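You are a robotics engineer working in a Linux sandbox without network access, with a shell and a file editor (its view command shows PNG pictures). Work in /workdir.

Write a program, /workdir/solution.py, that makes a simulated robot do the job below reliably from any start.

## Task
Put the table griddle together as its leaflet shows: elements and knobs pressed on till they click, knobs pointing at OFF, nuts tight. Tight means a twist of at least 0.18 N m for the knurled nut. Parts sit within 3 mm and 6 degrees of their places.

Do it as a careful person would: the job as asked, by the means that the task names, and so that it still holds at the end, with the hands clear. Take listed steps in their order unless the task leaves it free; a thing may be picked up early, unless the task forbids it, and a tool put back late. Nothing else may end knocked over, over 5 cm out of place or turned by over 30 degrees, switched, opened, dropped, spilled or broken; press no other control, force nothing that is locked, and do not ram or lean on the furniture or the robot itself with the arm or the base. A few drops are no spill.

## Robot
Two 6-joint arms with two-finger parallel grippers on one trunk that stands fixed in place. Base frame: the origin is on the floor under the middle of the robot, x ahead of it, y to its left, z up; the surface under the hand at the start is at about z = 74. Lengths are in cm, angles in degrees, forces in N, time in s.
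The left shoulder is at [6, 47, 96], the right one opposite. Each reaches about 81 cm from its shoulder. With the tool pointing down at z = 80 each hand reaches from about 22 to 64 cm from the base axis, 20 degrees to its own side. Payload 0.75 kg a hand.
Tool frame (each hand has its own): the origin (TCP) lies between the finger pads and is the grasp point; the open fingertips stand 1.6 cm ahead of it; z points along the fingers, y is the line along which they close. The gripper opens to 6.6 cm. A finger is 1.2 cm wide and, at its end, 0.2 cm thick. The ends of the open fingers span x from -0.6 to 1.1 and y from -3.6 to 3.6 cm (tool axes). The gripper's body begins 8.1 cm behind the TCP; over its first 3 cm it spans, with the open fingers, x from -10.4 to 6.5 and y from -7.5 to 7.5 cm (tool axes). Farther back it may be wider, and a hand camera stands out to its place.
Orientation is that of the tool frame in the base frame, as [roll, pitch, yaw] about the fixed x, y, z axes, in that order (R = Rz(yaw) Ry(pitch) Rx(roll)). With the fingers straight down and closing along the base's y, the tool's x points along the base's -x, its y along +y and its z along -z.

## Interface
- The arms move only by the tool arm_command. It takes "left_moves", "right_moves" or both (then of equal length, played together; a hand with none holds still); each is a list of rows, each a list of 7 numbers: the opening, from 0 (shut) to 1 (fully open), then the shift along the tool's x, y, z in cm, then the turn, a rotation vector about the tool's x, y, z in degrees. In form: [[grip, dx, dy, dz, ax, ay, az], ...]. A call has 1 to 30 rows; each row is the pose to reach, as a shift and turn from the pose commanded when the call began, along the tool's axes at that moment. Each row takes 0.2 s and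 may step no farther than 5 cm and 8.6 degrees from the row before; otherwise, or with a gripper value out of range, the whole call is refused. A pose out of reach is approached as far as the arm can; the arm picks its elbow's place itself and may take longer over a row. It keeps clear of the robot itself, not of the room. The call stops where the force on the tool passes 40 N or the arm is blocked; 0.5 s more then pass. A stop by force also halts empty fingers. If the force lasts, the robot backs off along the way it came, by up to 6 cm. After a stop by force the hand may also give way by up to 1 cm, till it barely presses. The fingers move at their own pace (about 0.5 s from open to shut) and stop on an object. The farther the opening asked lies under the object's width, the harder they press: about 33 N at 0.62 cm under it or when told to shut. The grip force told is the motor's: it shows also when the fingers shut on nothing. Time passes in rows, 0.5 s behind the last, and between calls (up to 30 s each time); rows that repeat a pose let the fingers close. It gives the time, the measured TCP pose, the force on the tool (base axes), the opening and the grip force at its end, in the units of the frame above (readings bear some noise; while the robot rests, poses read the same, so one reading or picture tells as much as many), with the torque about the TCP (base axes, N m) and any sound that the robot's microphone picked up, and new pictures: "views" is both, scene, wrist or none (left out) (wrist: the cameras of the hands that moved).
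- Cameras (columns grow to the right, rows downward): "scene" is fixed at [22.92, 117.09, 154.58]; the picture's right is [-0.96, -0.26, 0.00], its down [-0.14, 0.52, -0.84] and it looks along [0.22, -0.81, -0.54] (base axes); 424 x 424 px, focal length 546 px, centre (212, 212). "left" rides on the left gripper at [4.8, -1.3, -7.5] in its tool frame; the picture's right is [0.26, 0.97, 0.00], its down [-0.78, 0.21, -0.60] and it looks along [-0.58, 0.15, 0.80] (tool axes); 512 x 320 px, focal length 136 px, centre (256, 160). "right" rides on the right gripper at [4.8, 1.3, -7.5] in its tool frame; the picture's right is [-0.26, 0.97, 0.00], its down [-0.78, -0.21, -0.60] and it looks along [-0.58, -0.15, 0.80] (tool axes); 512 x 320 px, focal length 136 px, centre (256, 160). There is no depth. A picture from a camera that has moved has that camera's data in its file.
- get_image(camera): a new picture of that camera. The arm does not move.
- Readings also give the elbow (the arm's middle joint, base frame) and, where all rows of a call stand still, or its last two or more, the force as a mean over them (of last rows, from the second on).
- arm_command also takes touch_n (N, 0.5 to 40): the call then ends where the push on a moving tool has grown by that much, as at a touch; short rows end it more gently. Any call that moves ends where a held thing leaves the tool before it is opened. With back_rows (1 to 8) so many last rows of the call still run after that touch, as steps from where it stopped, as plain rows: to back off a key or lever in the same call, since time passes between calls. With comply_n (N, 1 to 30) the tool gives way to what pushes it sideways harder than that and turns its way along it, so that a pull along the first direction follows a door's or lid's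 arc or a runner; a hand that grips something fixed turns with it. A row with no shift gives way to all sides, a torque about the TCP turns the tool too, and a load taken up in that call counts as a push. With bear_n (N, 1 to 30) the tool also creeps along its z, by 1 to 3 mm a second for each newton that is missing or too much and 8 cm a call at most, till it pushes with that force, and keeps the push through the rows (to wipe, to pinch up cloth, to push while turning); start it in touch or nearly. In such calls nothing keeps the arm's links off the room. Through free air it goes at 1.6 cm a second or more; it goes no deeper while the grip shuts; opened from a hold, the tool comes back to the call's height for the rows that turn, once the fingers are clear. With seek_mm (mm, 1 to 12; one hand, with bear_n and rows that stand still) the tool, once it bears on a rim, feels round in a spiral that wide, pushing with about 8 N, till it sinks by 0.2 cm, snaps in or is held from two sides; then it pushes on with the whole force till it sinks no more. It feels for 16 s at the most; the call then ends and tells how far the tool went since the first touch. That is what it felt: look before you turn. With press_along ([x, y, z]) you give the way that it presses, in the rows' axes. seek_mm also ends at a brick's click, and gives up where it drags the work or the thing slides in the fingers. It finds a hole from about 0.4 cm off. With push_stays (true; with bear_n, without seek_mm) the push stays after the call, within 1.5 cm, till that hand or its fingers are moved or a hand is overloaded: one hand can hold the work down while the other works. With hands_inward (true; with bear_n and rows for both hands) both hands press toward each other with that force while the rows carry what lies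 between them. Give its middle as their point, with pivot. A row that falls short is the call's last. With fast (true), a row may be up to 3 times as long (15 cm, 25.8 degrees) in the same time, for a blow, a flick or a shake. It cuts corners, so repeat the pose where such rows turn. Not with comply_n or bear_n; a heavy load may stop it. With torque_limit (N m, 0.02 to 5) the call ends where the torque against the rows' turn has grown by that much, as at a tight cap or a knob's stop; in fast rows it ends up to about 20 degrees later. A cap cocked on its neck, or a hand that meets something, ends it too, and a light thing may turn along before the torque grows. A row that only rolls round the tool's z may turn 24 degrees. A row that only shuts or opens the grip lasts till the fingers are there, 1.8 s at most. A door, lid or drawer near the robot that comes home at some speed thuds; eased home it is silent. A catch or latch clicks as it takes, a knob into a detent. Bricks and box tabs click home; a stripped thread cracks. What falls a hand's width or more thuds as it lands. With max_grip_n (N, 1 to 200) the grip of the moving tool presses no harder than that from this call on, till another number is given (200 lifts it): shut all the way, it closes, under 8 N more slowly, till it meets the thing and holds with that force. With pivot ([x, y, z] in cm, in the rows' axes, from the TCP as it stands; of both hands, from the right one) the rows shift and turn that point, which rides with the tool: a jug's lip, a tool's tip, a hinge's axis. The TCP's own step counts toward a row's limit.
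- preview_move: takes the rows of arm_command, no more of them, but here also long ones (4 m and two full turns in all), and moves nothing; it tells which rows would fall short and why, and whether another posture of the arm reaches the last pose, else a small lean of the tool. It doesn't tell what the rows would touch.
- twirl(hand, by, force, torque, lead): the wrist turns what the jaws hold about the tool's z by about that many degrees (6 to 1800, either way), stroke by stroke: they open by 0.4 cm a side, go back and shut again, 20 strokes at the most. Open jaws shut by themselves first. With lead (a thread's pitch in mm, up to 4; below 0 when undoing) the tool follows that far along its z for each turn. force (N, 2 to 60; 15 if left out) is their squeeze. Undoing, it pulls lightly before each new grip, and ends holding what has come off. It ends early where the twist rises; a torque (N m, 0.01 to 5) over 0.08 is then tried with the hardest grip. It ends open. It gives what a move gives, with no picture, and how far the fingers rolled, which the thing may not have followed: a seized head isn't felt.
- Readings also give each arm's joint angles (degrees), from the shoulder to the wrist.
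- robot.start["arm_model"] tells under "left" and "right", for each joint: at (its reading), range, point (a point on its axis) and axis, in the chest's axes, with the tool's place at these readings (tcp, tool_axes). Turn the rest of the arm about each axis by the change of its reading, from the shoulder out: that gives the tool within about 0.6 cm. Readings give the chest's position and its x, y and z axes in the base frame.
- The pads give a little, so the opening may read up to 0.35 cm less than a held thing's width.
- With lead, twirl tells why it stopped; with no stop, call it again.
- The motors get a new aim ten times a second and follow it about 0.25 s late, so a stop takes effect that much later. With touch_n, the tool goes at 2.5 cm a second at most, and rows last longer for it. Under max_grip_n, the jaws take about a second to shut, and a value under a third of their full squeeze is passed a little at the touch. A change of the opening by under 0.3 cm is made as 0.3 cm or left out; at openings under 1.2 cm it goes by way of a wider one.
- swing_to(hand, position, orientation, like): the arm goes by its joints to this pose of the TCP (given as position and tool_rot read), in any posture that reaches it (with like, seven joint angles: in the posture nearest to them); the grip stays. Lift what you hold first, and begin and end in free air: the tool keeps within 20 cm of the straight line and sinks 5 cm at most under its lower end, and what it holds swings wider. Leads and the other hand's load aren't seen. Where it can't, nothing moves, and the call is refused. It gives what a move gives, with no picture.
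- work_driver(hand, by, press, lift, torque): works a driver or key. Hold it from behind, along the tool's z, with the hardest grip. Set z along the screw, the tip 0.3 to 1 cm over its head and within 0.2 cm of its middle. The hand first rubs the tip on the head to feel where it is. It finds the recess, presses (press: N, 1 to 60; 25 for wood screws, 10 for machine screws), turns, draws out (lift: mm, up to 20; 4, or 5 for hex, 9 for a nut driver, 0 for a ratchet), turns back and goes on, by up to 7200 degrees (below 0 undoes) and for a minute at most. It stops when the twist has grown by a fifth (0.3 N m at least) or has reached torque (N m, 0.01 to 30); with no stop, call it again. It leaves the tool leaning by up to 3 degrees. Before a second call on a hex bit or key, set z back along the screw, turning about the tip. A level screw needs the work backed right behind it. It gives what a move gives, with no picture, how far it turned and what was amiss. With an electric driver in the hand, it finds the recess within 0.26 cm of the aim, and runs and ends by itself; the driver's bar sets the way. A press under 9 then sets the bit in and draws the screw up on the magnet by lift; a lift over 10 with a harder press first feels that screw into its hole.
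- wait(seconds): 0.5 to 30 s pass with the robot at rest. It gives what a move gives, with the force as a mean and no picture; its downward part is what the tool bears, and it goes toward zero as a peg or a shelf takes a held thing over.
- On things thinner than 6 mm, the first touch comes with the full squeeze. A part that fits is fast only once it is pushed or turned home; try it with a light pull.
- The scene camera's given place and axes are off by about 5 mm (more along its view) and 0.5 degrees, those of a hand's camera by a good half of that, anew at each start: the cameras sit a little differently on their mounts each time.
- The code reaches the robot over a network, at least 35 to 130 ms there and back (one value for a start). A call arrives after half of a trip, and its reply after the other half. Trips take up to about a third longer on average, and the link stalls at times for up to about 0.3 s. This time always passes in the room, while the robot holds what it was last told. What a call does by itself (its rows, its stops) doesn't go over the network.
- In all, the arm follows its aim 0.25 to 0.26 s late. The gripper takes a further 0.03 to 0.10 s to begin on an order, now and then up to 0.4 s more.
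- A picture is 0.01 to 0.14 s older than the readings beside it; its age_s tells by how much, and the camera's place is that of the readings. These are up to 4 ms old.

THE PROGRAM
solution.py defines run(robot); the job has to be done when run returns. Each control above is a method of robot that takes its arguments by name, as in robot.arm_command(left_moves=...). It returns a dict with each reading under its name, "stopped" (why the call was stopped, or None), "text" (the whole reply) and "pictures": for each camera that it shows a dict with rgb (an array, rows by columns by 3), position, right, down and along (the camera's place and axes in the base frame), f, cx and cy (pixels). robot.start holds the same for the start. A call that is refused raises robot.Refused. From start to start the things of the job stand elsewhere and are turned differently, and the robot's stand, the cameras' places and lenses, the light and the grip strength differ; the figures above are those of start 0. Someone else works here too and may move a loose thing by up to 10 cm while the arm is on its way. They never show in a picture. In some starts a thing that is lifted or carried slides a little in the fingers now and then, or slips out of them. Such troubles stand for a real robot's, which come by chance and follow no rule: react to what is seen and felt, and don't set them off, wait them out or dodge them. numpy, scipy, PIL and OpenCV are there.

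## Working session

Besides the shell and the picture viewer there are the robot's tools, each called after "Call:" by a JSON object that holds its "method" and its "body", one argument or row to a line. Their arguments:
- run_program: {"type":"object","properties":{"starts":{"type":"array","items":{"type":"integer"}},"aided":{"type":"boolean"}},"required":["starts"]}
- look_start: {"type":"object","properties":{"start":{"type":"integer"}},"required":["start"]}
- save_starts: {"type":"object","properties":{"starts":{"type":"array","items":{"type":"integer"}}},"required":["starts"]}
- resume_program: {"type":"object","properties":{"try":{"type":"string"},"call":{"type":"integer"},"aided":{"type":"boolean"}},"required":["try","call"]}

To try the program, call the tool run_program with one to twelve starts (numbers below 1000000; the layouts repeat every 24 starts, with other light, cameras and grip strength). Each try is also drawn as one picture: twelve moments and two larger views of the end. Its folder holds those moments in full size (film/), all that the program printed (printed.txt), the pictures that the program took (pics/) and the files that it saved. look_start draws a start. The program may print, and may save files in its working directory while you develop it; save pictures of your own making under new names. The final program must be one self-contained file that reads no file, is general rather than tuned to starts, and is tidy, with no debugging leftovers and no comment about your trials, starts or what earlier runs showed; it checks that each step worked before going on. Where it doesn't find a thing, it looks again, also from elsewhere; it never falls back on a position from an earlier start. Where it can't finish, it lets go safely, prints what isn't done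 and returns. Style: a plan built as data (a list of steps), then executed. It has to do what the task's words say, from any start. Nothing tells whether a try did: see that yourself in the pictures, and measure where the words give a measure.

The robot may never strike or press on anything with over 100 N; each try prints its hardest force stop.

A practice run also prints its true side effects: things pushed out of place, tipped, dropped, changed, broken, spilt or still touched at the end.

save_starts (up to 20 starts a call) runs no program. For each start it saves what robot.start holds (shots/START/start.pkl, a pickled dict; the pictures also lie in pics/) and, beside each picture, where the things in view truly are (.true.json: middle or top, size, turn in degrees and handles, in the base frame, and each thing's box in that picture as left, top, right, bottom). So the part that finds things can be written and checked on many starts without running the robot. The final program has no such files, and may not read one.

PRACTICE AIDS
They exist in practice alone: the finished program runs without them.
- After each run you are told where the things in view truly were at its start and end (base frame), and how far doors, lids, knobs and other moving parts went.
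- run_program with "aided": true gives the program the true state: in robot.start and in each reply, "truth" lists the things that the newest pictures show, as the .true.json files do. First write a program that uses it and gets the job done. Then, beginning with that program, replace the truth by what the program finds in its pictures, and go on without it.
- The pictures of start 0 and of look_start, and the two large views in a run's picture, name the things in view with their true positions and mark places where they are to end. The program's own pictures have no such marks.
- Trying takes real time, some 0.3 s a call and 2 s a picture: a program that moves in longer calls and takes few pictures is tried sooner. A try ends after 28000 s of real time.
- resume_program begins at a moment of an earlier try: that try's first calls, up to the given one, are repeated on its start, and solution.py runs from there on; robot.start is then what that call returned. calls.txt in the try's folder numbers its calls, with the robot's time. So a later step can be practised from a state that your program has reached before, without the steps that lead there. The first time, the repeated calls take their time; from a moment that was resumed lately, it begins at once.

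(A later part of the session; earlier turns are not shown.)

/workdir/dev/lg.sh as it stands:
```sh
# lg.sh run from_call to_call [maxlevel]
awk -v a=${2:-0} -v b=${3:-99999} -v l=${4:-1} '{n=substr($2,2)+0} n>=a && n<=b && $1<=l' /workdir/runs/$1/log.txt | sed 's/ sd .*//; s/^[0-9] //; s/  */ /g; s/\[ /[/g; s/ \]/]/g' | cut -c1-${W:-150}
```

```bash
cd /workdir/dev; cat src/l_fitter.py
```

```text
NUT_TORQUE, NUT_LEAD = 0.28, 1.0
SEATED = spread(0.07, 0.07, 0.05, 0.5, 0.5, 0.8)


class Fitter(Handler):
    """Slides the base, and fits the parts to it."""

    def goal(self, name, seat, base_pose=None):
        base = self.world.base if base_pose is None else Thing("base", base_pose)
        fitted = [thing for thing in self.world.things if thing.seat is not None]
        return Goal(self.arms, KINDS[name], base.pose @ seat, Relief([base] + fitted))

    def best_hold(self, arm, bites, poses):
        """The grip on the base that suits an arm best at all of some poses."""
        grips = Kind(None, bites=bites, lean=42).grips()
        costs = grip_costs(arm, poses, grips).sum(axis=0) + [grip.cost for grip in grips]
        tools = self.world.base.pose @ np.array([grip.pose for grip in grips])
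        costs[self.world.relief().depth(tools, BODY_POINTS, 1.0) > -0.5] = np.inf
        note(2, "hold", arm.hand, costs.min(), carry(grips[costs.argmin()].pose, BITE), 180 - tilt_of(grips[costs.argmin()].pose))  #D
        return grips[costs.argmin()] if np.isfinite(costs.min()) else None

    def lay_hands(self, grips):
        """Brings the open hands to their grips on the base."""
        base = self.world.base
        for arm in self.arms:
            self.park(arm)
        for arm, grip in grips.items():
            arm.opening = grip.opening
        play_together({arm: arm.track(*self.route(arm, raised(base.pose @ grip.pose, 5), OPEN))
                       for arm, grip in grips.items()})
        for arm, grip in grips.items():
            self.measure(arm.picture(), base, ROUGH)
            arm.approach(raised(base.pose @ grip.pose, 3))
            arm.approach(base.pose @ grip.pose, clear=2.5)

    def slide(self, arms, end, push, lift):
        """Slides the base. Each hand pushes harder the farther it stays behind."""
        base = self.world.base
        start = flat_pose(*base.pose[:3, 3], yaw_of(base.pose))
        holds = {arm: inverse(start) @ arm.pose for arm in arms}
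        forces = {arm: push * unit((end @ holds[arm] - arm.pose)[:3, 3] * LEVEL) for arm in arms}
        path, behind = [start] + slide_path(start, end, 1.4), 0.0
        for _ in range(len(path) + 12):
            if behind < 1.0 and len(path) > 1:
                path.pop(0)
            tracks = {}
            for arm in arms:
                aim = (arm.joints_at(path[0] @ holds[arm]) - arm.lags.mean(axis=0)
                       + arm.strain(forces[arm] + lift * UP))
                tracks[arm] = np.linspace(arm.aim, np.clip(aim, JOINT_LOW, JOINT_HIGH), 5)[1:]
            play_together(tracks)
            lags = {arm: arm.error(path[0] @ holds[arm], BITE)[:3] * LEVEL for arm in arms}
            behind = max(map(norm, lags.values()))
            note(2, "slide", len(path), *[np.r_[arm.error(path[0] @ holds[arm], BITE)[:3], forces[arm][:2], arm.force] for arm in arms])  #D
            self.world.put(base, shift(*-np.mean(list(lags.values()), axis=0)) @ path[0])
            if len(path) == 1 and behind < 0.6:
                break
            for arm, lag in lags.items():
                force = forces[arm] + 1.8 * lag
                forces[arm] = force * min(1, 22 / (norm(force) + 1e-6))

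    def leave_base(self, arms):
        """Takes the hands off the base and looks where it stands."""
        play_together({arm: np.linspace(arm.aim, arm.joints - arm.lags.mean(axis=0), 4)[1:] for arm in arms})
        for arm in arms:
            arm.opening = arm.width + 1.2
        play_together({arm: [arm.aim] * 2 for arm in arms})
        play_together({arm: arm.track(raised(arm.pose, 5), speed=6) for arm in arms})
        picture = arms[0].picture()
        for arm in arms:
            self.park(arm)
        try:
            self.measure(picture, self.world.base, ROUGH * 2)
        except Missing:
            self.find_again(self.world.base)
        note(0, "base moved", self.world.base.pose[:3, 3], yaw_of(self.world.base.pose))  #D

    def holds_toward(self, bites, end):
        """The grips at some bites on the base that take it farthest toward a pose, and how far."""
        start = self.world.base.pose
        for farthest in slide_path(start, end, 1.0)[::-1]:
            grips = {arm: self.best_hold(arm, bites[arm], [start, farthest]) for arm in bites}
            if all(grips.values()):
                return grips, farthest
        return {}, start

    def move_base(self, bites, end, take_hold, push, lift):
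        """Lays hands on the base, and slides it as far toward a pose as they reach."""
        grips, farthest = self.holds_toward(bites, end)
        if not grips:
            return
        try:
            self.lay_hands(grips)
            take_hold()
            self.slide(list(bites), farthest, push, lift)
        except Trouble as trouble:
            print("Trying again:", trouble)
            note(0, "TROUBLE", trouble)  #D
        self.leave_base(list(bites))

    def base_is_at(self, pose, tolerance):
        error = to_twist(inverse(pose) @ self.world.base.pose)
        return norm(error[:2]) + abs(error[5]) * RAD * 10 < tolerance

    def clear_lane(self, end, then, seats):
        """Moves aside what lies in the base's way to a pose, keeping a later pose free too."""
        world = self.world
        ghosts = [Thing("base", pose) for pose in slide_path(world.base.pose, end) + [then]]
        ranks = {thing: sum(other.pose[1, 3] < thing.pose[1, 3] for other in world.loose(thing.name))
                 for thing in world.things}

        def next_in_the_way():
            options = []
            for thing in in_the_way(world, end):
                own = [seat.pose for seat in seats if seat.name == thing.name]
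                own.sort(key=lambda pose: (end @ pose)[1, 3])
                if thing.name == "pin block":
                    goal = Goal(self.arms, thing.kind, thing.pose if thing.home is None else thing.home, Relief([]))
                elif own and thing.kind.fixing != "slot":
                    goal = self.goal(thing.name, own[ranks[thing]], end)
                else:
                    raise Impasse(f"the {thing.name} is in the base's way")
                options.append((thing, choose_hop(self.arms, world, thing, goal, ghosts)))
                if options[-1][1].cost < HOP_COST + 6:
                    break
            note(1, "clear", [(t.name, round(float(c.cost), 1)) for t, c in options])  #D
            thing, choice = min(options, key=lambda option: option[1].cost, default=(None, None))
            if thing and not choice.arm:
                raise Impasse(f"the {thing.name} can't be moved out of the base's way")
            return thing, choice

        for _ in range(len(world.things)):
            if not in_the_way(world, end):
                self.review(end[:3, 3])
            if not in_the_way(world, end):
                return
            self.persist(lambda thing, choice: not thing or self.hop(thing, choice), next_in_the_way)
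        raise Impasse("the base's way does not get clear")

    def draw_to(self, end, then, seats):
        """Clears a lane, and draws the base to a pose by its side walls."""
        base = self.world.base
        wall = 13.35 * np.sign(base.pose[1, 0])

        def take_hold():
            for arm in self.arms:
                arm.grip(0)
                if abs(arm.width - 1.5) > 0.5:
                    raise Trouble("the fingers missed the base's wall")

        if not np.allclose(end, base.pose):
            self.clear_lane(end, then, seats)
            if base.home is None:
                base.home = base.pose
        for _ in range(5):
            if self.base_is_at(end, 1.6):
                return
            self.move_base({arm: [(wall * arm.side, y, 4.75, 90, 1.5, 0) for y in (-1.2, 0.3, 4.2)]
                            for arm in self.arms}, end, take_hold, 6.5, 0.0)
        raise Impasse("the base did not slide to its place")

    def work_pose(self, stages):
        """Where the base has to stand for the first stage, as a rehearsal shows, and where for the last."""
        self.world.settle()
        for end, then in itertools.islice(work_poses(self.arms, self.world, stages), 2 + 2 * len(stages)):
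            with suppress(Impasse):
                Rehearsal(self).go_through(end, then, stages)
                return end, then
        raise Impasse("there is no place for the base at which the arms reach all of it")

    def draw_base(self, stages):
        self.draw_to(*self.work_pose(stages), sum(stages, []))

    def push_base(self, sides, end, push):
        """Pushes the base by its near corners, each hand at the corner on a given side."""
        base = self.world.base
        facing = np.sign(base.pose[1, 0])

        def take_hold():
            play_together({arm: arm.track(shift(*base.pose[:3, :3] @ (side, 1, 0) * -0.6 * facing) @ arm.pose, speed=2)
                           for arm, side in sides.items()})

        self.move_base({arm: [(14.4 * side * facing, 10.15 * facing, 3.8, 45 * side, 1.7, 0)]
                        for arm, side in sides.items()}, end, take_hold, push, 5.0)

    def return_base(self):
        """Pushes the base back. A corner that lags is first pushed by the far arm, which is stronger there."""
        base = self.world.base
        for attempt in range(4):
            if base.home is None or self.base_is_at(base.home, 3.0):
                return
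            swing = wrap(yaw_of(base.home) - yaw_of(base.pose))
            if abs(swing) > 12 and attempt % 2 == 0:
                arm = self.arms[int(swing < 0)]
                pivot = shift(13.6 * arm.side * np.sign(base.pose[1, 0]))
                self.push_base({arm: -arm.side}, base.pose @ pivot @ turn(z=swing) @ inverse(pivot), 12.0)
            else:
                self.push_base({arm: arm.side for arm in self.arms}, base.home, 9.0)
        if not self.base_is_at(base.home, 5.0):
            print("The base did not slide all the way back.")

    def return_block(self):
        """Takes the pin block back to where it stood, or just short of the base."""
        block = self.world.named("pin block")[0]
        if block.home is not None:
            relief, outline = self.world.relief(block), block.kind.shape.samples[:, :3]
            spots = [shift(-x) @ block.home for x in (0, 1, 2, 3)]
            spots = [spot for margin in (2.0, 1.0) for spot in spots if relief.depth(spot, outline, margin) < 0.05]
            if not spots:
                raise Impasse("the pin block's place is not free")
            self.bring([block], lambda: Goal(self.arms, block.kind, spots[0], relief, [0]),
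                       lambda arm, twin: self.set_down(arm, spots[0] @ twin))

    def line_up(self, arm, seat, doubt):
        """Looks at the base and the load; returns the tool's pose with the load on its seat."""
        picture = arm.picture()
        self.measure_load(arm, picture)
        self.measure(picture, self.world.base, doubt)
        goal = self.world.base.pose @ seat @ inverse(arm.held)
        if arm.margin(goal) < -1:
            raise Trouble(f"the {arm.load.name} is held so that its seat is out of reach")
        return goal

    def feel_in(self, arm, seat):
        """Sets the load on its seat's mouth again and again, in a spiral, until it goes in."""
        kind, drift = arm.load.kind, np.zeros(3)
        height = max(kind.entry, DECK - seat[2, 3]) + 2
        self.travel(arm, raised(self.world.base.pose @ seat, height) @ inverse(arm.held))
        goal = self.line_up(arm, seat, ROUGH * 0.5)
        for attempt in range(20):
            point = arm.held[:3, 3]
            if attempt % 5 == 0:
                arm.approach(raised(goal, kind.entry + 0.5), point, 0.3)
                goal = self.line_up(arm, seat, FINE)
            radius = 0.9 * kind.play * np.sqrt(attempt)
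            offset = radius * np.array([np.cos(2.4 * attempt), np.sin(2.4 * attempt), 0])
            arm.approach(shift(*(offset + drift)) @ raised(goal, kind.entry), point, 0.3, 0.95)
            error = -arm.error(goal, point)
            enough = min(max(kind.bed - 0.02 * attempt, 0.33), kind.entry - kind.drop(inverse(arm.held)) - 0.1)
            note(1, "peck", attempt, "offset", offset[:2], "at", error, "sunk", kind.entry - error[2], "of", enough)  #D
            if arm.clicks or kind.entry - error[2] > enough and norm(error[:2]) < 0.22 + radius:
                return goal
            drift += 0.4 * (offset - error[:3]) * LEVEL
        raise Trouble(f"the {arm.load.name} did not go in")

    def slot_in(self, arm, seat):
        """Lowers a sheet corner first, weaving to find the groove, and slides it to the groove's end.

        Where it misses the groove, the rim turns it level; then the other corner has its turn.
        """
        entry, half = arm.load.kind.entry, arm.load.kind.shape.samples[:, 0].max()
        self.travel(arm, raised(self.world.base.pose @ seat, entry + 2) @ inverse(arm.held))
        goal = self.line_up(arm, seat, ROUGH * 0.5)
        along, across, _ = (self.world.base.pose @ seat)[:3, :3].T
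        pivot = shift(*carry(goal, BITE))
        tilted = {end: pivot @ turn(*end * across / half / RAD) @ inverse(pivot) @ goal for end in (-1, 1)}
        first = max(tilted, key=lambda end: arm.margin(tilted[end]))
        for attempt in range(8):
            end, pose = (-first, goal) if attempt % 2 else (first, tilted[first])
            dip = 1 - end * carry(inverse(arm.held), BITE)[0] / half
            lead, weave = end * along * (1 + 0.12 * attempt), across * (0.3 + 0.04 * attempt) * (-1) ** (attempt // 2)
            arm.approach(shift(*-lead) @ raised(pose, entry + dip), clear=0.5, beyond=0.15)
            arm.play(arm.aims_for([
                arm.joints + arm.steps(arm.held[:3, 3], weave * np.sin(8 * part) * min(2 - 1.4 * part, 1) - part * UP)
                for part in np.linspace(0, dip + 0.25, 31)[1:]]))
            note(1, "weave", attempt, -arm.error(goal, BITE)[:3] @ np.c_[along * end, across, UP], arm.force)  #D
            arm.move(*(shift(*part * lead) @ raised(pose, entry - 0.35) for part in (-0.8, 1.2)), speed=1.2)
            note(1, "slid", attempt, -arm.error(goal, BITE)[:3] @ np.c_[along * end, across, UP], arm.force)  #D
            arm.move(shift(*0.6 * lead) @ raised(pose, entry - 0.9), raised(pose, -0.25), speed=1.2)
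            note(1, "slot", attempt, -arm.error(goal, BITE)[:3] @ np.c_[along * end, across, UP], arm.force)  #D
            if -arm.error(goal, BITE)[2] < 0.35 + 0.08 * attempt:
                arm.bear(6)
                arm.sway(2)
                note(1, "slot end", -arm.error(goal, BITE)[:3] @ np.c_[along * end, across, UP], arm.force)  #D
                arm.held = inverse(arm.pose) @ self.world.base.pose @ seat
                return
        raise Trouble(f"the {arm.load.name} did not go in")

    def sink(self, arm, goal):
        """Lowers the load from its seat's mouth to the bottom, and sways it so that it settles."""
        point, drop = arm.held[:3, 3], arm.load.kind.drop(inverse(arm.held))
        left = max(-arm.error(goal, point)[2] - drop, 0)
        arm.ramp(arm.steps(point, -(left + 0.1) * UP), 2 + int(left / 0.25))
        for force in (3, 3.5, 5):
            if force > 3:
                arm.bear(3 + force)
            arm.sway(force)
            left = -arm.error(goal, point)[2] - drop
            note(1, "sink", force, -arm.error(goal, point), "drop", drop, arm.force)  #D
            if left < 0.2:
                return
        if left > 0.45:
            raise Trouble(f"the {arm.load.name} sticks above its seat")

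    def press(self, arm, goal, forces=(10, 16, 21, 25)):
        """Presses straight down, harder and harder until it clicks."""
        with suppress(Trouble):
            for force in forces:
                if not arm.clicks:
                    arm.bear(force)
                    note(1, "press", force, -arm.error(goal, BITE)[:3], arm.force)  #D

    def pat(self, arm, thing, seat):
        """Presses a part home with the fingertips: until it clicks, or swaying until it lies flat."""
        base, grips = self.world.base, Kind(None, bites=thing.kind.pats).grips()
        costs = grip_costs(arm, [base.pose @ seat], grips)[0] + [
            grip.cost + norm(to_twist(inverse(arm.pose) @ thing.pose @ grip.pose)[3:]) / 200 for grip in grips]
        grip = grips[costs.argmin()]
        self.travel(arm, raised(base.pose @ seat @ grip.pose, 3), grip.width)
        self.measure(arm.picture(), base, FINE * 4)
        goal = base.pose @ seat @ grip.pose
        arm.approach(raised(goal, 0.4), clear=0.5, beyond=0.6)
        if thing.kind.fixing == "click":
            self.press(arm, goal, (12, 20, 25, 29, 32, 35))
        else:
            for force in (2.5, 3.5, 5, 6, 7):
                arm.bear(3 + force)
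                arm.sway(force)
                note(1, "pat", force, -arm.error(goal, BITE), arm.force)  #D
                if -arm.error(goal, BITE)[2] < 0.05 * force:
                    break
        self.let_go(arm, 0)
        if thing.kind.fixing == "click" and not arm.clicks:
            raise Trouble(f"the {thing.name} did not click")

    def wind_back(self, arm, goal, roll):
        """Opens the fingers around the nut, and rolls the wrist back for a stroke."""
        arm.grip(4.0)
        if norm(arm.error(goal, UP)[:3]) > 0.43 or not arm.aim_known:
            self.let_go(arm, 0)
            arm.fix_aim()
            arm.move(raised(goal, 2.5))
            arm.arrive(goal, 1.5)
        arm.ramp(ROLL * (roll - arm.aim[5]), 14)

    def spin(self, arm, goal):
        """Runs the nut down by one long stroke in a light grip; returns whether it ran freely."""
        self.wind_back(arm, goal, -155)
        arm.grip(2.2)
        with suppress(Trouble):
            arm.ramp(ROLL * 310, 20, torque_limit=NUT_TORQUE / 2)
        note(1, "spin", -arm.error(goal, UP)[:3], arm.width, arm.joints[5], (arm.aim - arm.joints)[5])  #D
        return arm.aim_known

    def tighten(self, arm, goal):
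        """Turns the nut in a hard grip; returns whether it took the full twist and hardly moved."""
        self.wind_back(arm, goal, -60)
        reply = self.robot.twirl(hand=arm.hand, by=90, force=60, torque=NUT_TORQUE, lead=NUT_LEAD)
        arm.read(reply)
        arm.lose_aim()
        arm.opening = arm.width
        note(1, "twirl", -arm.error(goal, UP)[:3], arm.width, reply["fingers rolled"], reply["stopped"])  #D
        return "torque" in (reply["stopped"] or "") and reply["fingers rolled"] < 45

    def screw(self, arm, goal):
        """Spins the nut down and tightens it."""
        arm.relax()
        arm.load.pose, arm.load = arm.pose @ arm.held, None
        for stroke in range(16):
            with suppress(Trouble):
                if (not self.spin(arm, goal) and stroke > 3 or stroke > 7) and self.tighten(arm, goal):
                    return
        raise Impasse("the nut does not get tight")

    def check(self, arm, thing, seat):
        """Looks whether a part that was let go sits on its seat; in doubt, from more sides."""
        base, gains = self.world.base, []
        arm.grip(OPEN)
        for roll in (None, 0, 80, -80):
            picture = arm.picture() if roll is None else self.view(arm, thing.middle, 15, roll)
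            if picture is None:
                continue
            self.measure(picture, base, FINE * 9)
            if not roll or not gains:
                offset, doubt, gains = np.eye(4), ASTRAY, []
            seated = self.world.fit(picture, thing, SEATED, base.pose @ seat)
            astray = self.world.fit(picture, thing, doubt, base.pose @ seat @ offset)
            offset, doubt = inverse(base.pose @ seat) @ picture.pose @ astray.pose, astray.covariance + SEATED
            gains.append(astray.quality - seated.quality)
            points = thing.kind.shape.samples[:, :3] * (1 if thing.kind.period else UP)
            near = np.linalg.norm((carry(offset, points) - points) * (1, 1, 0.6), axis=1).max() < thing.leeway
            middle = points.mean(axis=0)  #D
            note(0, "CHECK", thing.name, "seated", seated.quality, "astray", astray.quality, "share", seated.share, carry(offset, middle) - middle, to_twist(offset)[3:], near)  #D
            keep("fit", n=picture.n, name=thing.name, pose=astray.pose)  #D
            if seated.quality > thing.kind.sure - 0.12 and (near or np.mean(gains) < 0.03):
                thing.pose, thing.seat = base.pose @ seat, seat
                return
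        thing.pose, thing.leeway = base.pose @ seat @ offset, min(thing.leeway + 0.08, 0.5)
        raise (Trouble if thing.kind.fixing in ("lay", "slot") else Impasse)(f"the {thing.name} does not sit right")

    def fit(self, name, seat):
        """Fits one more part of a kind."""
        def finish(arm, twin):
            thing = arm.load
            if thing.kind.fixing == "slot":
                self.slot_in(arm, seat @ twin)
            else:
                fasten = {"lay": self.sink, "click": self.press, "screw": self.screw}[thing.kind.fixing]
                fasten(arm, self.feel_in(arm, seat @ twin))
            self.let_go(arm, 0.6)
            if thing.kind.pats and not arm.clicks:
                self.pat(arm, thing, seat @ twin)
            self.check(arm, thing, seat @ twin)
        self.bring(self.world.loose(name), lambda: self.goal(name, seat), finish)


class Rehearsal(Fitter):
    """Goes through steps on a copy of the world without moving, to see whether they can be done."""

    def __init__(self, fitter):
        self.arms, self.world = fitter.arms, deepcopy(fitter.world)

    def go_through(self, end, then, stages):
        _quiet.append(1)  #D
        try:  #D
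            self._go(end, then, stages)  #D
        except Impasse as impasse:  #D
            _quiet.pop(); note(0, "REHEARSAL fails:", impasse); raise  #D
        _quiet.pop()  #D
    def _go(self, end, then, stages):  #D
        self.draw_to(end, then, sum(stages, []))
        for seat in stages[0]:
            self.fit(seat.name, seat.pose)
        if stages[1:]:
            self.work_pose(stages[1:])

    def review(self, point):
        """Nothing has been moved in a rehearsal."""

    def move_base(self, bites, end, *_):
        self.world.put(self.world.base, self.holds_toward(bites, end)[1])

    def hop(self, thing, choice):
        thing.home, thing.pose = thing.pose, choice.spot
        return True

    def fit(self, name, seat):
        goal = self.goal(name, seat)
        for _ in range(4):
            thing, choice = self.choose(self.world.loose(name), goal)
            if choice.spot is None:
                thing.pose, thing.seat = self.world.base.pose @ seat, seat
                return
            self.hop(thing, choice)
        raise Impasse(f"the {name} does not get to its seat")
```

```bash
cd /workdir/dev; cat src/j_survey.py; W=190 sh lg.sh 030_start48 870 999 2 | tail -40
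```

```text
# --------------------------------------------------------------------------------------
# Moving about and looking: calibrating the arms and finding the things.
# --------------------------------------------------------------------------------------

PEEP = 1.3  # the opening at which the fingers hide least
TABLE_VIEWS = ((32, 36), (44, 36), (56, 36), (68, 36), (77, 32), (64, 20), (50, 20), (37, 20), (32, 4))
# Shift of the target from the base's middle, distance, roll, lean outward and sideways.
BASE_VIEWS = ((-3, 3, 21, 40, 0, 0), (-3, 0, 19, 110, 20, 15), (-3, 5, 21, 40, 35, -15),
              (-4, 0, 19, -20, 10, 18), (-3, 4, 22, -70, 25, -12))


class Surveyor:
    def __init__(self, robot):
        self.robot, self.world = robot, World()
        self.arms = [Arm(robot, hand) for hand in HANDS]

    def other(self, arm):
        return self.arms[arm is self.arms[0]]

    def lift_needed(self, arm, poses, opening, gap):
        """How far poses must be raised for the hand and its load to clear everything by a gap."""
        points = [BODY_POINTS, finger_points(opening)]
        if arm.load:
            points.append(carry(arm.held, arm.load.kind.shape.samples[::3, :3]))
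        depth = self.world.relief(arm.load).depth(poses, np.vstack(points), 1.0 if gap < 1 else 2.0)
        return np.maximum(depth + gap, 0)

    def route(self, arm, pose, opening):
        """Poses that lead to a pose: up, across over everything in the way, and down."""
        start = arm.pose
        line = np.array([tool_pose(arm.hand, joints + arm.known.offsets)
                         for joints in arm.line(arm.joints, arm.joints_at(pose), 6)])
        lifts = self.lift_needed(arm, line, max(opening, arm.width), 1.8)
        if not lifts.any():
            return [pose]
        level = (line[:, 2, 3] + lifts)[lifts > 0].max()
        return [raised(end, max(level - end[2, 3], 0)) for end in (start, pose)] + [pose]

    def carrying_route(self, arm, pose):
        """Poses that keep a load low, and as far as can be off the table's edge and other things."""
        line = tool_pose(arm.hand, np.array([arm.joints] + arm.line(arm.joints, arm.joints_at(pose), 7))
                         + arm.known.offsets)
        aside = unit(np.cross((pose - arm.pose)[:3, 3], UP))
        bow = np.minimum(1.5 * np.sin(np.linspace(0, np.pi, len(line))), 1)[:, None] * aside
        outline, routes = carry(arm.held, arm.load.kind.shape.samples[::3, :3]), []
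        for width in (0, -3, 3, -6, 6, -10, 10, -15, 15):
            poses = line.copy()
            poses[:, :3, 3] += width * bow
            steps = np.linalg.norm(np.diff(carry(poses, outline)[..., :2], axis=0), axis=-1).max(axis=1)
            way = np.r_[0, np.cumsum(steps)]
            least = poses[:, 2, 3] - 20 + self.lift_needed(arm, raised(poses, -20), arm.width, 1.8)
            least[[0, -1]] = np.maximum(least, poses[:, 2, 3])[[0, -1]]
            poses[:, 2, 3] = (least - 1.2 * np.maximum(np.abs(way - way[:, None]) - 1, 0)).max(axis=1)
            middles = carry(poses, outline).mean(axis=1)
            risk = 1 + (middles[:, 2] - TABLE) / 3 * (1 + 2 * sum(
                ~self.world.in_work_area(middles, margin) for margin in (0, 2, 4, 6, 8, 10, 12)))
            routes.append((risk[1:] @ steps + 1e3 * np.maximum(1 - arm.margin(poses), 0).sum()
                           + 1e4 * np.maximum(1 - trunk_gap(arm.hand, arm.joints_at(poses)), 0).sum(), poses))
        return [*min(routes, key=lambda route: route[0])[1], pose]

    def park(self, arm):
        pose = shift(30, 48 * arm.side, 98) @ DOWN
        if norm((arm.pose - pose)[:3, 3]) > 4:
            arm.move(*self.route(arm, pose, arm.opening))

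    def travel(self, arm, pose, opening=None):
        """Takes a hand to a pose in free air, once the other hand is out of its way."""
        self.park(self.other(arm))
        opening = arm.opening if opening is None else opening
        if arm.load:
            arm.glide(self.carrying_route(arm, pose), 10)
        else:
            arm.move(*self.route(arm, pose, opening), opening=opening)
        arm.fix_aim()

    def view(self, arm, target, distance, roll=None, lean=0, aside=0):
        """A picture of a point, past the fingers; None if the arm can't get there."""
        bearing = np.arctan2(*(np.array(target) - SHOULDERS[arm.hand])[1::-1]) / RAD
        roll = -bearing - 15 * arm.side if roll is None else roll
        for angle in range(lean, 70, 3):
            pose = (flat_pose(*target, bearing) @ turn(x=aside) @ turn(y=-angle) @ turn(z=roll)
                    @ DOWN @ shift(-3.0, 0, 7.5 - distance))
            if arm.margin(pose) > 3:
                self.travel(arm, raised(pose, self.lift_needed(arm, pose, PEEP, 2.0)), PEEP)
                return arm.picture()
        return None

    def close_looks(self, point):
        """Two pictures of a point from nearby."""
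        arm = min(self.arms, key=lambda arm: norm(point - SHOULDERS[arm.hand]))
        pictures = [self.view(arm, point, 15, roll, lean) for roll, lean in ((0, 0), (60, 20))]
        return [picture for picture in pictures if picture]

    def overview(self, point):
        """A picture of the table around a point from each hand."""
        pictures = [self.view(arm, point + (0, 9 * arm.side, 0), 27) for arm in self.arms]
        return [picture for picture in pictures if picture]

    def find_cameras(self):
        """Finds from the open fingers where each camera truly sits on its hand."""
        for arm in self.arms:
            arm.fix_aim()
            pictures = [arm.picture(masked=False)]
            self.park(arm)
            pictures.append(arm.picture(masked=False))
            arm.move(flat_pose(44, 28 * arm.side, 94, -15 * arm.side) @ DOWN)
            pictures.append(arm.picture(masked=False))
            fits = [finger_fit(picture, arm.known.mount, arm.width, 1.2) for picture in pictures]
            note(1, "mount", [(round(f.quality, 2), inverse(f.pose)[:3, 3]) for f in fits])  #D
            arm.known.mount = inverse(max(fits, key=lambda fit: fit.quality).pose)

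    def find_base(self):
        """Finds the base roughly, in the scene picture or else in the hands' pictures."""
        shape, found = KINDS["base"].shape, []
        for arm, x, y in [(None, 0, 0)] + [(arm, x, y * arm.side) for x, y in ((50, 8), (56, -4), (40, 16))
                                           for arm in self.arms]:
            if arm:
                picture = self.view(arm, (x, y, TABLE + DECK), 28)
            else:
                picture = Picture(self.robot.get_image(camera="scene")["pictures"]["scene"])
            guesses = TopView([picture], 0.6, (20, -50), (95, 50)).guesses(shape, 360)
            for (pose, _), yaw in itertools.product(itertools.islice(guesses, 2), (0, 180)):
                fit = locate(picture, shape, inverse(picture.pose) @ pose @ turn(z=yaw),
                             spread(1, 1, 0.6, *[2 if arm else 0.5] * 2, 3))
                found.append((fit.quality, picture.pose @ fit.pose))
            quality, pose = max(found, key=lambda entry: entry[0])
            note(1, "base", quality, pose[:3, 3], yaw_of(pose))  #D
            if quality > 0.57:
                return flat_pose(*pose[:2, 3], TABLE, yaw_of(pose))
        raise Impasse("the base was not found")

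    def calibrate(self, pictures, landmarks, scale):
        """Corrects the joint readings so that all pictures agree on where the landmarks stand."""
        known, sightings = {arm.hand: arm.known for arm in self.arms}, []
        for picture in pictures:
            for number, thing in enumerate(landmarks):
                expected = inverse(picture.pose) @ thing.pose
                if (norm(expected[:3, 3]) < 42
                        and Outline(picture, thing.kind.shape, expected).share > (0.8 if number else 0.3)):
                    wrist = inverse(known[picture.hand].mount @ expected) @ shift(z=-10)
                    doubt = moved_spread(wrist, spread(0.9, 0.9, 0.6, 2.5, 2.5, 3)) * scale ** 2
                    fit = self.world.fit(picture, thing, doubt)
                    if fit.quality > 0.55:
                        sightings.append((picture.hand, picture.joints, number, fit))
            picture.forget()
        poses = [flat_pose(*thing.pose[:2, 3], TABLE, yaw_of(thing.pose)) for thing in landmarks]
        misfits = calibrate(known, sightings, poses)
        for thing, pose in zip(landmarks, poses):
            self.world.put(thing, pose)
        for picture in pictures:
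            picture.pose = known[picture.hand].camera(picture.joints)
        hands = [sighting[0] for sighting, misfit in zip(sightings, misfits) if misfit < 4]
        note(1, "calibrate", len(misfits), [hands.count(h) for h in HANDS], np.median(misfits), *[k.offsets for k in known.values()], poses[0][:2, 3], yaw_of(poses[0]))  #D
        return min(hands.count(hand) for hand in HANDS) >= 3

    def sweep(self, arm, roll=None):
        """Pictures of the table on one arm's side."""
        middle = self.world.base.pose[1, 3]
        pictures = [self.view(arm, (x, middle + y * arm.side, TABLE), 27, roll) for x, y in TABLE_VIEWS]
        return [picture for picture in pictures if picture]

    def find_surroundings(self, pictures):
        world, view = self.world, TopView(pictures, 0.8, (10, -66), (100, 75))
        world.corner = max(itertools.islice(view.guesses(table_shape(), 24), 8),
                           key=lambda guess: guess[1] * table_share(pictures, guess[0], world.base))[0]
        stands = (pose for pose, _ in view.guesses(KINDS["leaflet"].shape, 24)
                  if pose[0, 3] > world.base.pose[0, 3] + 11 and abs(pose[1, 3] - world.base.pose[1, 3]) < 15)
        world.things += [Thing("leaflet", pose) for pose in itertools.islice(stands, 1)]
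        note(1, "corner", world.corner[:2, 3], yaw_of(world.corner), "leaflet", (world.things[-1].pose - world.corner)[:2, 3], yaw_of(world.things[-1].pose))  #D

    def find(self, view, name, count, postures=(np.eye(4),)):
        """Adds up to so many things of a kind. Doubtful ones are looked at from nearby."""
        found = []
        candidates = [entry for posture in postures for entry in self.world.candidates(view, name, count, posture)]
        for quality, thing in sorted(candidates, key=lambda entry: -entry[0]):
            if len(found) < count and not any(other.covers(thing.pose[:3, 3], 0) for other in found):
                if 0.28 < quality < thing.kind.sure:
                    quality = self.world.judge(self.close_looks(thing.pose[:3, 3]), thing)
                    note(1, "close look", name, quality, thing.pose[:2, 3])  #D
                if quality > thing.kind.sure:
                    found.append(thing)
                    self.world.things.append(thing)
        return found

    def survey(self):
        """Calibrates the arms and finds all the parts."""
        world, pictures = self.world, []
        self.find_cameras()
        world.things = [Thing("base", self.find_base())]
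        for arm in self.arms[::-1]:
            pictures += self.sweep(arm)
            for x, y, distance, roll, lean, aside in BASE_VIEWS:
                target = world.base.pose[:3, 3] + (x, y * arm.side, DECK)
                pictures.append(self.view(arm, target, distance, roll * arm.side, lean, aside * arm.side))
        pictures = [picture for picture in pictures if picture]
        if not [self.calibrate(pictures, [world.base], scale) for scale in (1.0, 0.25)][-1]:
            raise Trouble("the hands' cameras do not agree on where the base is")
        self.find_surroundings(pictures)
        for roll in (70, -70, None):
            view = TopView(pictures)
            for name, count in INVENTORY.items():
                if len(world.named(name)) < count:
                    self.find(view, name, count - len(world.named(name)))
            missing = [name for name, count in INVENTORY.items() if len(world.named(name)) < count]
            if not missing or roll is None:
                break
            pictures += [picture for arm in self.arms for picture in self.sweep(arm, roll)]
        if missing:
            raise Trouble("not found: " + ", ".join(missing))
        note(1, "ribbing", [ribbing(pictures, plate) for plate in world.named("flat plate")])  #D
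        max(world.named("flat plate"), key=lambda plate: ribbing(pictures, plate)).name = "ribbed plate"
        self.calibrate(pictures, [thing for thing in world.things if thing.name in (
            "base", "flat plate", "ribbed plate", "heating element", "side handle")], 0.2)
        for thing in world.things[1:]:
            if thing.name != "leaflet":
                world.judge(pictures, thing)
        rack = world.named("rack")[0].pose
        world.things += [Thing(name, rack @ shift(x, y, RACK_FLOOR), posture=shift(z=RACK_FLOOR))
                         for name, x, y in RACK_SLOTS]
        keep("survey", things=[(t.name, t.pose) for t in world.things], corner=world.corner)  #D
[870 1677s] slid 0 [0. 0.41 1.1] [9.6 11.7 -3.6]
[871 1680s] slot 0 [-0.39 0.18 0.09] [-5.5 -2.1 3.7]
[873 1685s] slot end [-0.39 0.23 0.07] [5.1 4.2 7.8]
[878 1690s] measure base q 0.85 share 0.08 surprise 0.47 [0.04 0.01 0.08 -0.38 -0.31 0.23]
[878 1690s] CHECK long guard seated 0.38 astray 0.47 share 0.5 [0.02 0.88 0.51] [-1.05 0.09 0.6] False
[880 1693s] measure base q 0.0 share 0.0 surprise 0.0 [0. -0. -0. 0. 0. 0.]
[880 1693s] TROUBLE the base is not seen where it should be
[881 1693s] base 0.39 [39.04 -8.81 73.72] -88.68
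[884 1702s] base 0.39 [39.04 -8.81 73.72] -88.68
[887 1710s] base 0.39 [39.04 -8.81 73.72] -88.68
[890 1718s] base 0.39 [39.04 -8.81 73.72] -88.68
[893 1727s] base 0.41 [78.35 2.05 74.53] -96.05
[896 1736s] base 0.45 [39.31 -8.81 73.96] -89.66
[899 1743s] base 0.45 [39.31 -8.81 73.96] -89.66
[899 1743s] STOPPED the base was not found
```

```bash
cd /workdir/dev; W=190 sh lg.sh 030_start59 885 999 2 | tail -22; cat show.py
```

```text
[886 1803s] slot end [-0.35 0.14 0.02] [6.7 6.2 9.1]
[891 1809s] measure base q 0.8 share 0.09 surprise 0.3 [0.01 0.01 0.03 -0.17 -0.3 0.15]
[891 1809s] CHECK long guard seated 0.49 astray 0.53 share 0.52 [0.04 0.88 0.71] [-1.66 0.54 0.45] False
[893 1812s] measure base q 0.0 share 0.0 surprise 0.0 [-0. 0. -0. 0. 0. 0.]
[893 1812s] TROUBLE the base is not seen where it should be
[894 1812s] base 0.44 [37.72 -9.87 74.19] -89.55
[897 1821s] base 0.44 [37.72 -9.87 74.19] -89.55
[900 1830s] base 0.44 [37.72 -9.87 74.19] -89.55
[903 1838s] base 0.44 [37.72 -9.87 74.19] -89.55
[906 1847s] base 0.44 [37.72 -9.87 74.19] -89.55
[909 1855s] base 0.51 [39.05 -9.19 73.88] -90.11
[912 1864s] base 0.51 [39.05 -9.19 73.88] -90.11
[912 1864s] STOPPED the base was not found
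"""show.py run n1 n2 ... [run2 n...]: pictures with the fits made in them; env C=x0,y0,x1,y1 S=scale N=cols RAW=1"""
from lib import *
import sys
ims=[];lab=[]
crop=eval(os.environ.get('C','166,50,346,210'));sc=int(os.environ.get('S',3))
for a in sys.argv[1:]:
    if '_' in a: L=calls(a);P={r['n']:r for n,k,r in L if n=='get_image'};continue
    raw=a.endswith('r') or os.environ.get('RAW');n=int(a.rstrip('r'))
    n=min(P,key=lambda m:abs(m-n));pic=Picture(dec(list(P[n]['pictures'].values())[0]))
    fits={k['name']:k['pose'] for nm,k,r in L if nm=='data:fit' and k['n']==n}
    ims.append(draw(pic,[] if raw else [(KINDS[a].shape,b) for a,b in fits.items() if a!='base' or os.environ.get('B')],sc,crop));lab.append(n)
sheet(ims,int(os.environ.get('N',3)),labels=lab)
```

```bash
cd /workdir/dev; C=0,0,512,320 S=1 N=2 B=1 python show.py 030_start48 878 880 030_start59 891 893; cat src/h_world.py
```

```text
# --------------------------------------------------------------------------------------
# What is known about the table and the things on it.
# --------------------------------------------------------------------------------------


@dataclass(eq=False)
class Thing:
    name: str
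    pose: np.ndarray
    seat: np.ndarray = None     # its pose in the base's frame, once it is fitted
    home: np.ndarray = None     # where it stood before it was moved out of the way
    leeway: float = 0.33        # how far off its seat a picture may show it
    # How it is raised and tilted from standing on the table; None while that is not known.
    posture: np.ndarray = field(default_factory=shift)

    @property
    def kind(self):
        return KINDS[self.name]

    @property
    def middle(self):
        return carry(self.pose, self.kind.shape.samples[:, :3].mean(axis=0))

    @property
    def lie(self):
        """Which of its kind's postures it is nearest to."""
        return int(np.argmax([posture[2, :3] @ self.pose[2, :3] for posture in self.kind.postures()]))

    @property
    def resting_pose(self):
        if self.posture is None:
            return self.pose
        level = self.pose @ inverse(self.posture)
        return flat_pose(*level[:2, 3], TABLE, yaw_of(level)) @ self.posture

    def covers(self, points, margin):
        """Whether points lie over the thing's outline, grown by a margin."""
        outline = self.kind.shape.samples[:, :2]
        inside = carry(inverse(self.pose), points)[..., :2]
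        return ((inside > outline.min(axis=0) - margin)
                & (inside < outline.max(axis=0) + margin)).all(axis=-1)


class Relief:
    """The height of everything on the table, shrunk or grown sideways by several margins."""
    CELL, LOW, SIZE = 0.25, np.array([0.0, -80.0]), (420, 640)

    def __init__(self, things):
        heights = np.full(self.SIZE, TABLE, np.float32)
        hulls = [carry(thing.pose, hull) for thing in things for hull in thing.kind.shape.hulls()]
        for hull in sorted(hulls, key=lambda hull: hull[:, 2].max()):
            cells = np.round((hull[:, :2] - self.LOW) / self.CELL)[:, ::-1].astype(np.int32)
            cv2.fillConvexPoly(heights, cv2.convexHull(cells), hull[:, 2].max())
        self.maps = {0: heights}

    def depth(self, poses, points, margin):
        """How far the lowest of some points, carried by each pose, lies under the relief."""
        if margin not in self.maps:
            size = 2 * round(abs(margin) / self.CELL) + 1
            disc = cv2.getStructuringElement(cv2.MORPH_ELLIPSE, (size, size))
            self.maps[margin] = (cv2.dilate if margin > 0 else cv2.erode)(self.maps[0], disc)
        points = carry(poses, points)
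        cells = np.round((points[..., :2] - self.LOW) / self.CELL).astype(int)
        cells = np.clip(cells, 0, np.array(self.SIZE) - 1)
        return (self.maps[margin][cells[..., 0], cells[..., 1]] - points[..., 2]).max(axis=-1)


class World:
    def __init__(self):
        self.things = []
        self.corner = None

    def named(self, name):
        return [thing for thing in self.things if thing.name == name]

    def loose(self, name):
        return [thing for thing in self.named(name) if thing.seat is None]

    @property
    def base(self):
        return self.things[0]

    def put(self, thing, pose):
        """Notes where a thing is. What is fitted to the base goes along with it."""
        thing.pose = pose
        for other in self.things:
            if thing is self.base and other.seat is not None:
                other.pose = pose @ other.seat

    def settle(self):
        """Levels the poses: a hand's camera sees heights and tilts as they suit that hand alone."""
        for thing in self.things:
            self.put(thing, thing.resting_pose)

    def relief(self, *without):
        return Relief([thing for thing in self.things if thing not in without])

    def in_work_area(self, points, margin):
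        """Whether points are over the part of the table that belongs to this job."""
        x, y, _ = np.moveaxis(carry(inverse(self.corner), points), -1, 0)
        right = max([rack.pose[1, 3] - 6 for rack in self.named("rack")], default=-99)
        return (x > margin) & (x < 60) & (y < -margin) & (points[..., 1] > right + margin)

    def fit(self, picture, thing, doubt, pose=None):
        """Fits a thing to a picture, near the given pose or where it was last seen."""
        back = inverse(picture.pose)
        others = [(other.kind.shape, back @ other.pose) for other in self.things
                  if other is not thing and other.name != "leaflet"]
        pose = thing.pose if pose is None else pose
        shaded = thing.posture is None or self.base.covers(pose[:3, 3], 2.0)
        if thing.posture is not None:
            doubt = moved_spread(inverse(thing.posture), doubt)
        return locate(picture, thing.kind.shape, back @ pose, doubt, others, shaded)

    def judge(self, pictures, thing):
        """Refines a guess in the two pictures that show it best; returns the mean quality."""
        kind = thing.kind
        points = carry(thing.pose, kind.shape.samples[::len(kind.shape.samples) // 30, :3])
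        pictures = sorted(pictures, key=lambda p: -np.mean(TopView.sharpness(p, points) ** 0.25))[:2]
        large = thing.name in ("flat plate", "ribbed plate", "rack")
        turns = kind.period or tilt_of(thing.pose) > 45
        doubt = spread(0.35, 0.35, 0.1, 0.2, 0.2, 4 if large else 10 if turns else 0.1)
        step = 90 if "plate" in thing.name else 180 if thing.name in ("knob", "rack") else 360
        low, high = np.array(kind.tints).T
        tints = [tint(p, kind.shape, inverse(p.pose) @ thing.pose) for p in pictures]
        if not any(((low < value) & (value < high)).all() for value in tints):
            return 0.0
        options = [[self.fit(picture, thing, doubt, thing.pose @ turn(z=yaw)) for picture in pictures]
                   for yaw in range(0, 360, step)]
        fits = max(options, key=lambda fits: sum(fit.quality for fit in fits))
        best = np.argmax([fit.quality for fit in fits])
        thing.pose = pictures[best].pose @ fits[best].pose
        for picture in pictures:
            picture.forget()
        return np.mean([fit.quality for fit in fits])

    def candidates(self, view, name, count, posture):
        """Things of a kind that a top view shows outside the known ones, with their quality."""
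        kind, found = KINDS[name], []
        span = 90 if "plate" in name else 360 if tilt_of(posture) else kind.period
        on_table = posture[2, 3] < FLOOR
        known = self.things if on_table else self.named(name)
        for pose, _ in itertools.islice(view.guesses(kind.shape, span, posture), 300):
            sure = [thing for quality, thing in found if quality > kind.sure]
            if len(found) >= (count + 1 if len(sure) >= count else count + 6):
                break
            thing = Thing(name, pose, posture=posture)
            if (self.in_work_area(carry(pose, kind.shape.samples[:, :3]), -2.4).all()
                    and (on_table or self.base.covers(thing.middle, 0))
                    and not any(other.covers(thing.middle, 0.5) for other in known + sure)):
                quality = self.judge(view.pictures, thing)
                if quality:
                    found.append((quality, thing))
        note(2, "candidates", name, [(round(float(q), 2), *t.pose[:2, 3].round(1).tolist()) for q, t in found])  #D
        return found


def table_share(pictures, corner, base):
    """How much of the strip inside a corner's edges has the hue of the table around the base."""
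    strip = carry(corner @ shift(2, -2), table_shape().samples[:, :3])
    around = carry(base.pose, [turn(z=angle)[:3, 0] * (23, 16, 0) for angle in range(0, 360, 5)])
    alike = []
    for hand in HANDS:
        inside, table = (np.concatenate([picture.hues(points) for picture in pictures if picture.hand == hand])
                         for points in (strip, around))
        alike += list(np.abs(inside - np.median(table)) < 0.15)
    return np.mean(alike)


def ribbing(pictures, plate):
    """How strongly a plate's face is striped at the pitch of the ribs."""
    x, y = np.meshgrid(np.arange(-48, 48) * 1.263 / 12, np.linspace(-3.5, 3.5, 12))
    points = carry(plate.pose, np.stack([x, y, np.full_like(x, 0.66)], axis=-1))
    strength = 0.0
    for picture in sorted(pictures, key=lambda p: -TopView.sharpness(p, points).min())[:3]:
        face = sample(picture.rgb, picture.project(carry(inverse(picture.pose), points)))
        spectrum = np.abs(np.fft.rfft(np.gradient(np.log(face.mean(axis=(0, 2)) + 8))))
        strength += spectrum[8] + spectrum[16]
    return strength
```

View /workdir/v/a.png

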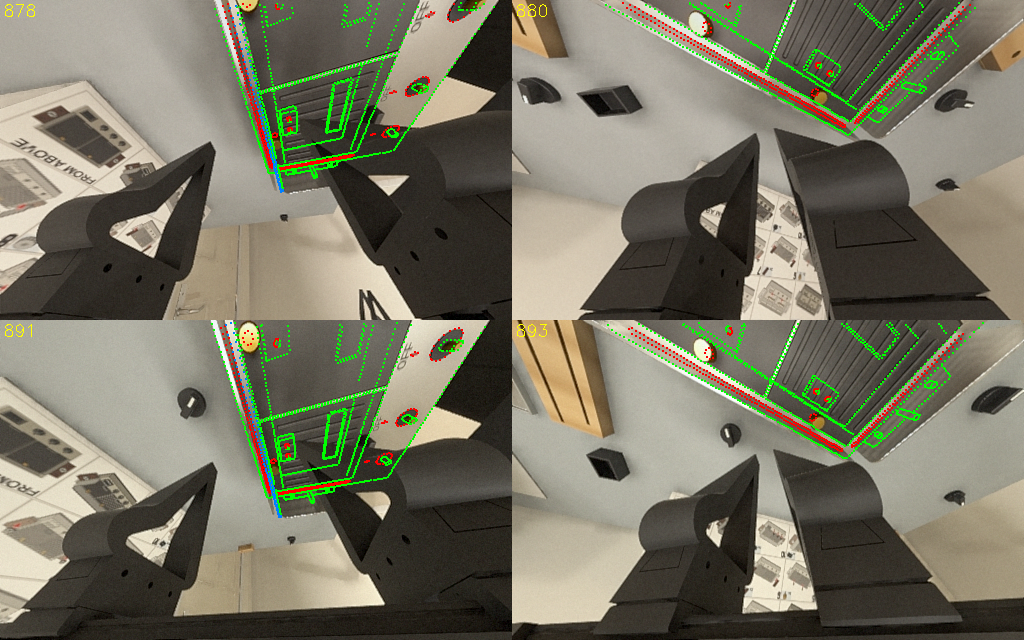

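```bash
cd /workdir/dev; W=170 sh lg.sh 030_start52 575 720 1 | tail -70
```

```text
[577 994s] pat 2.5 [-0.05 0. -0.03 -0.18 0.49 0.29] [-1.8 -1.5 12.9]
[582 999s] CHECK side handle seated 0.87 astray 0.87 share 0.83 [0. -0.01 -0.03] [0.3 -0.51 0.34] True
[582 999s] == step 14 cpu 96.48
[582 999s] choose 0.01 [(0.4, 'left'), (inf, None)]
[582 999s] pick knurled nut left [61.86 47.09 74.] lean 0.0 skew 0 [-1.18 56.53 56.79 4.45 67.87 -2.55]
[590 1017s] gripped 2.43 of 2.54 [0.06 0.03 -0.01 -0.02 -0.21 0.]
[597 1032s] peck 0 offset [0. 0.] at [0.05 -0.03 0.5 0.05 -0.1 0.06] sunk 0.6 of 0.33
[607 1051s] SAID arm_command stopped in row 9 (left hand): the torque grew by the amount asked; the commanded pose is now the measured one []
[607 1051s] spin [0.12 0.05 -0.3] 2.43 -28.38 -0.03
[703 1203s] STOPPED the nut does not get tight
```

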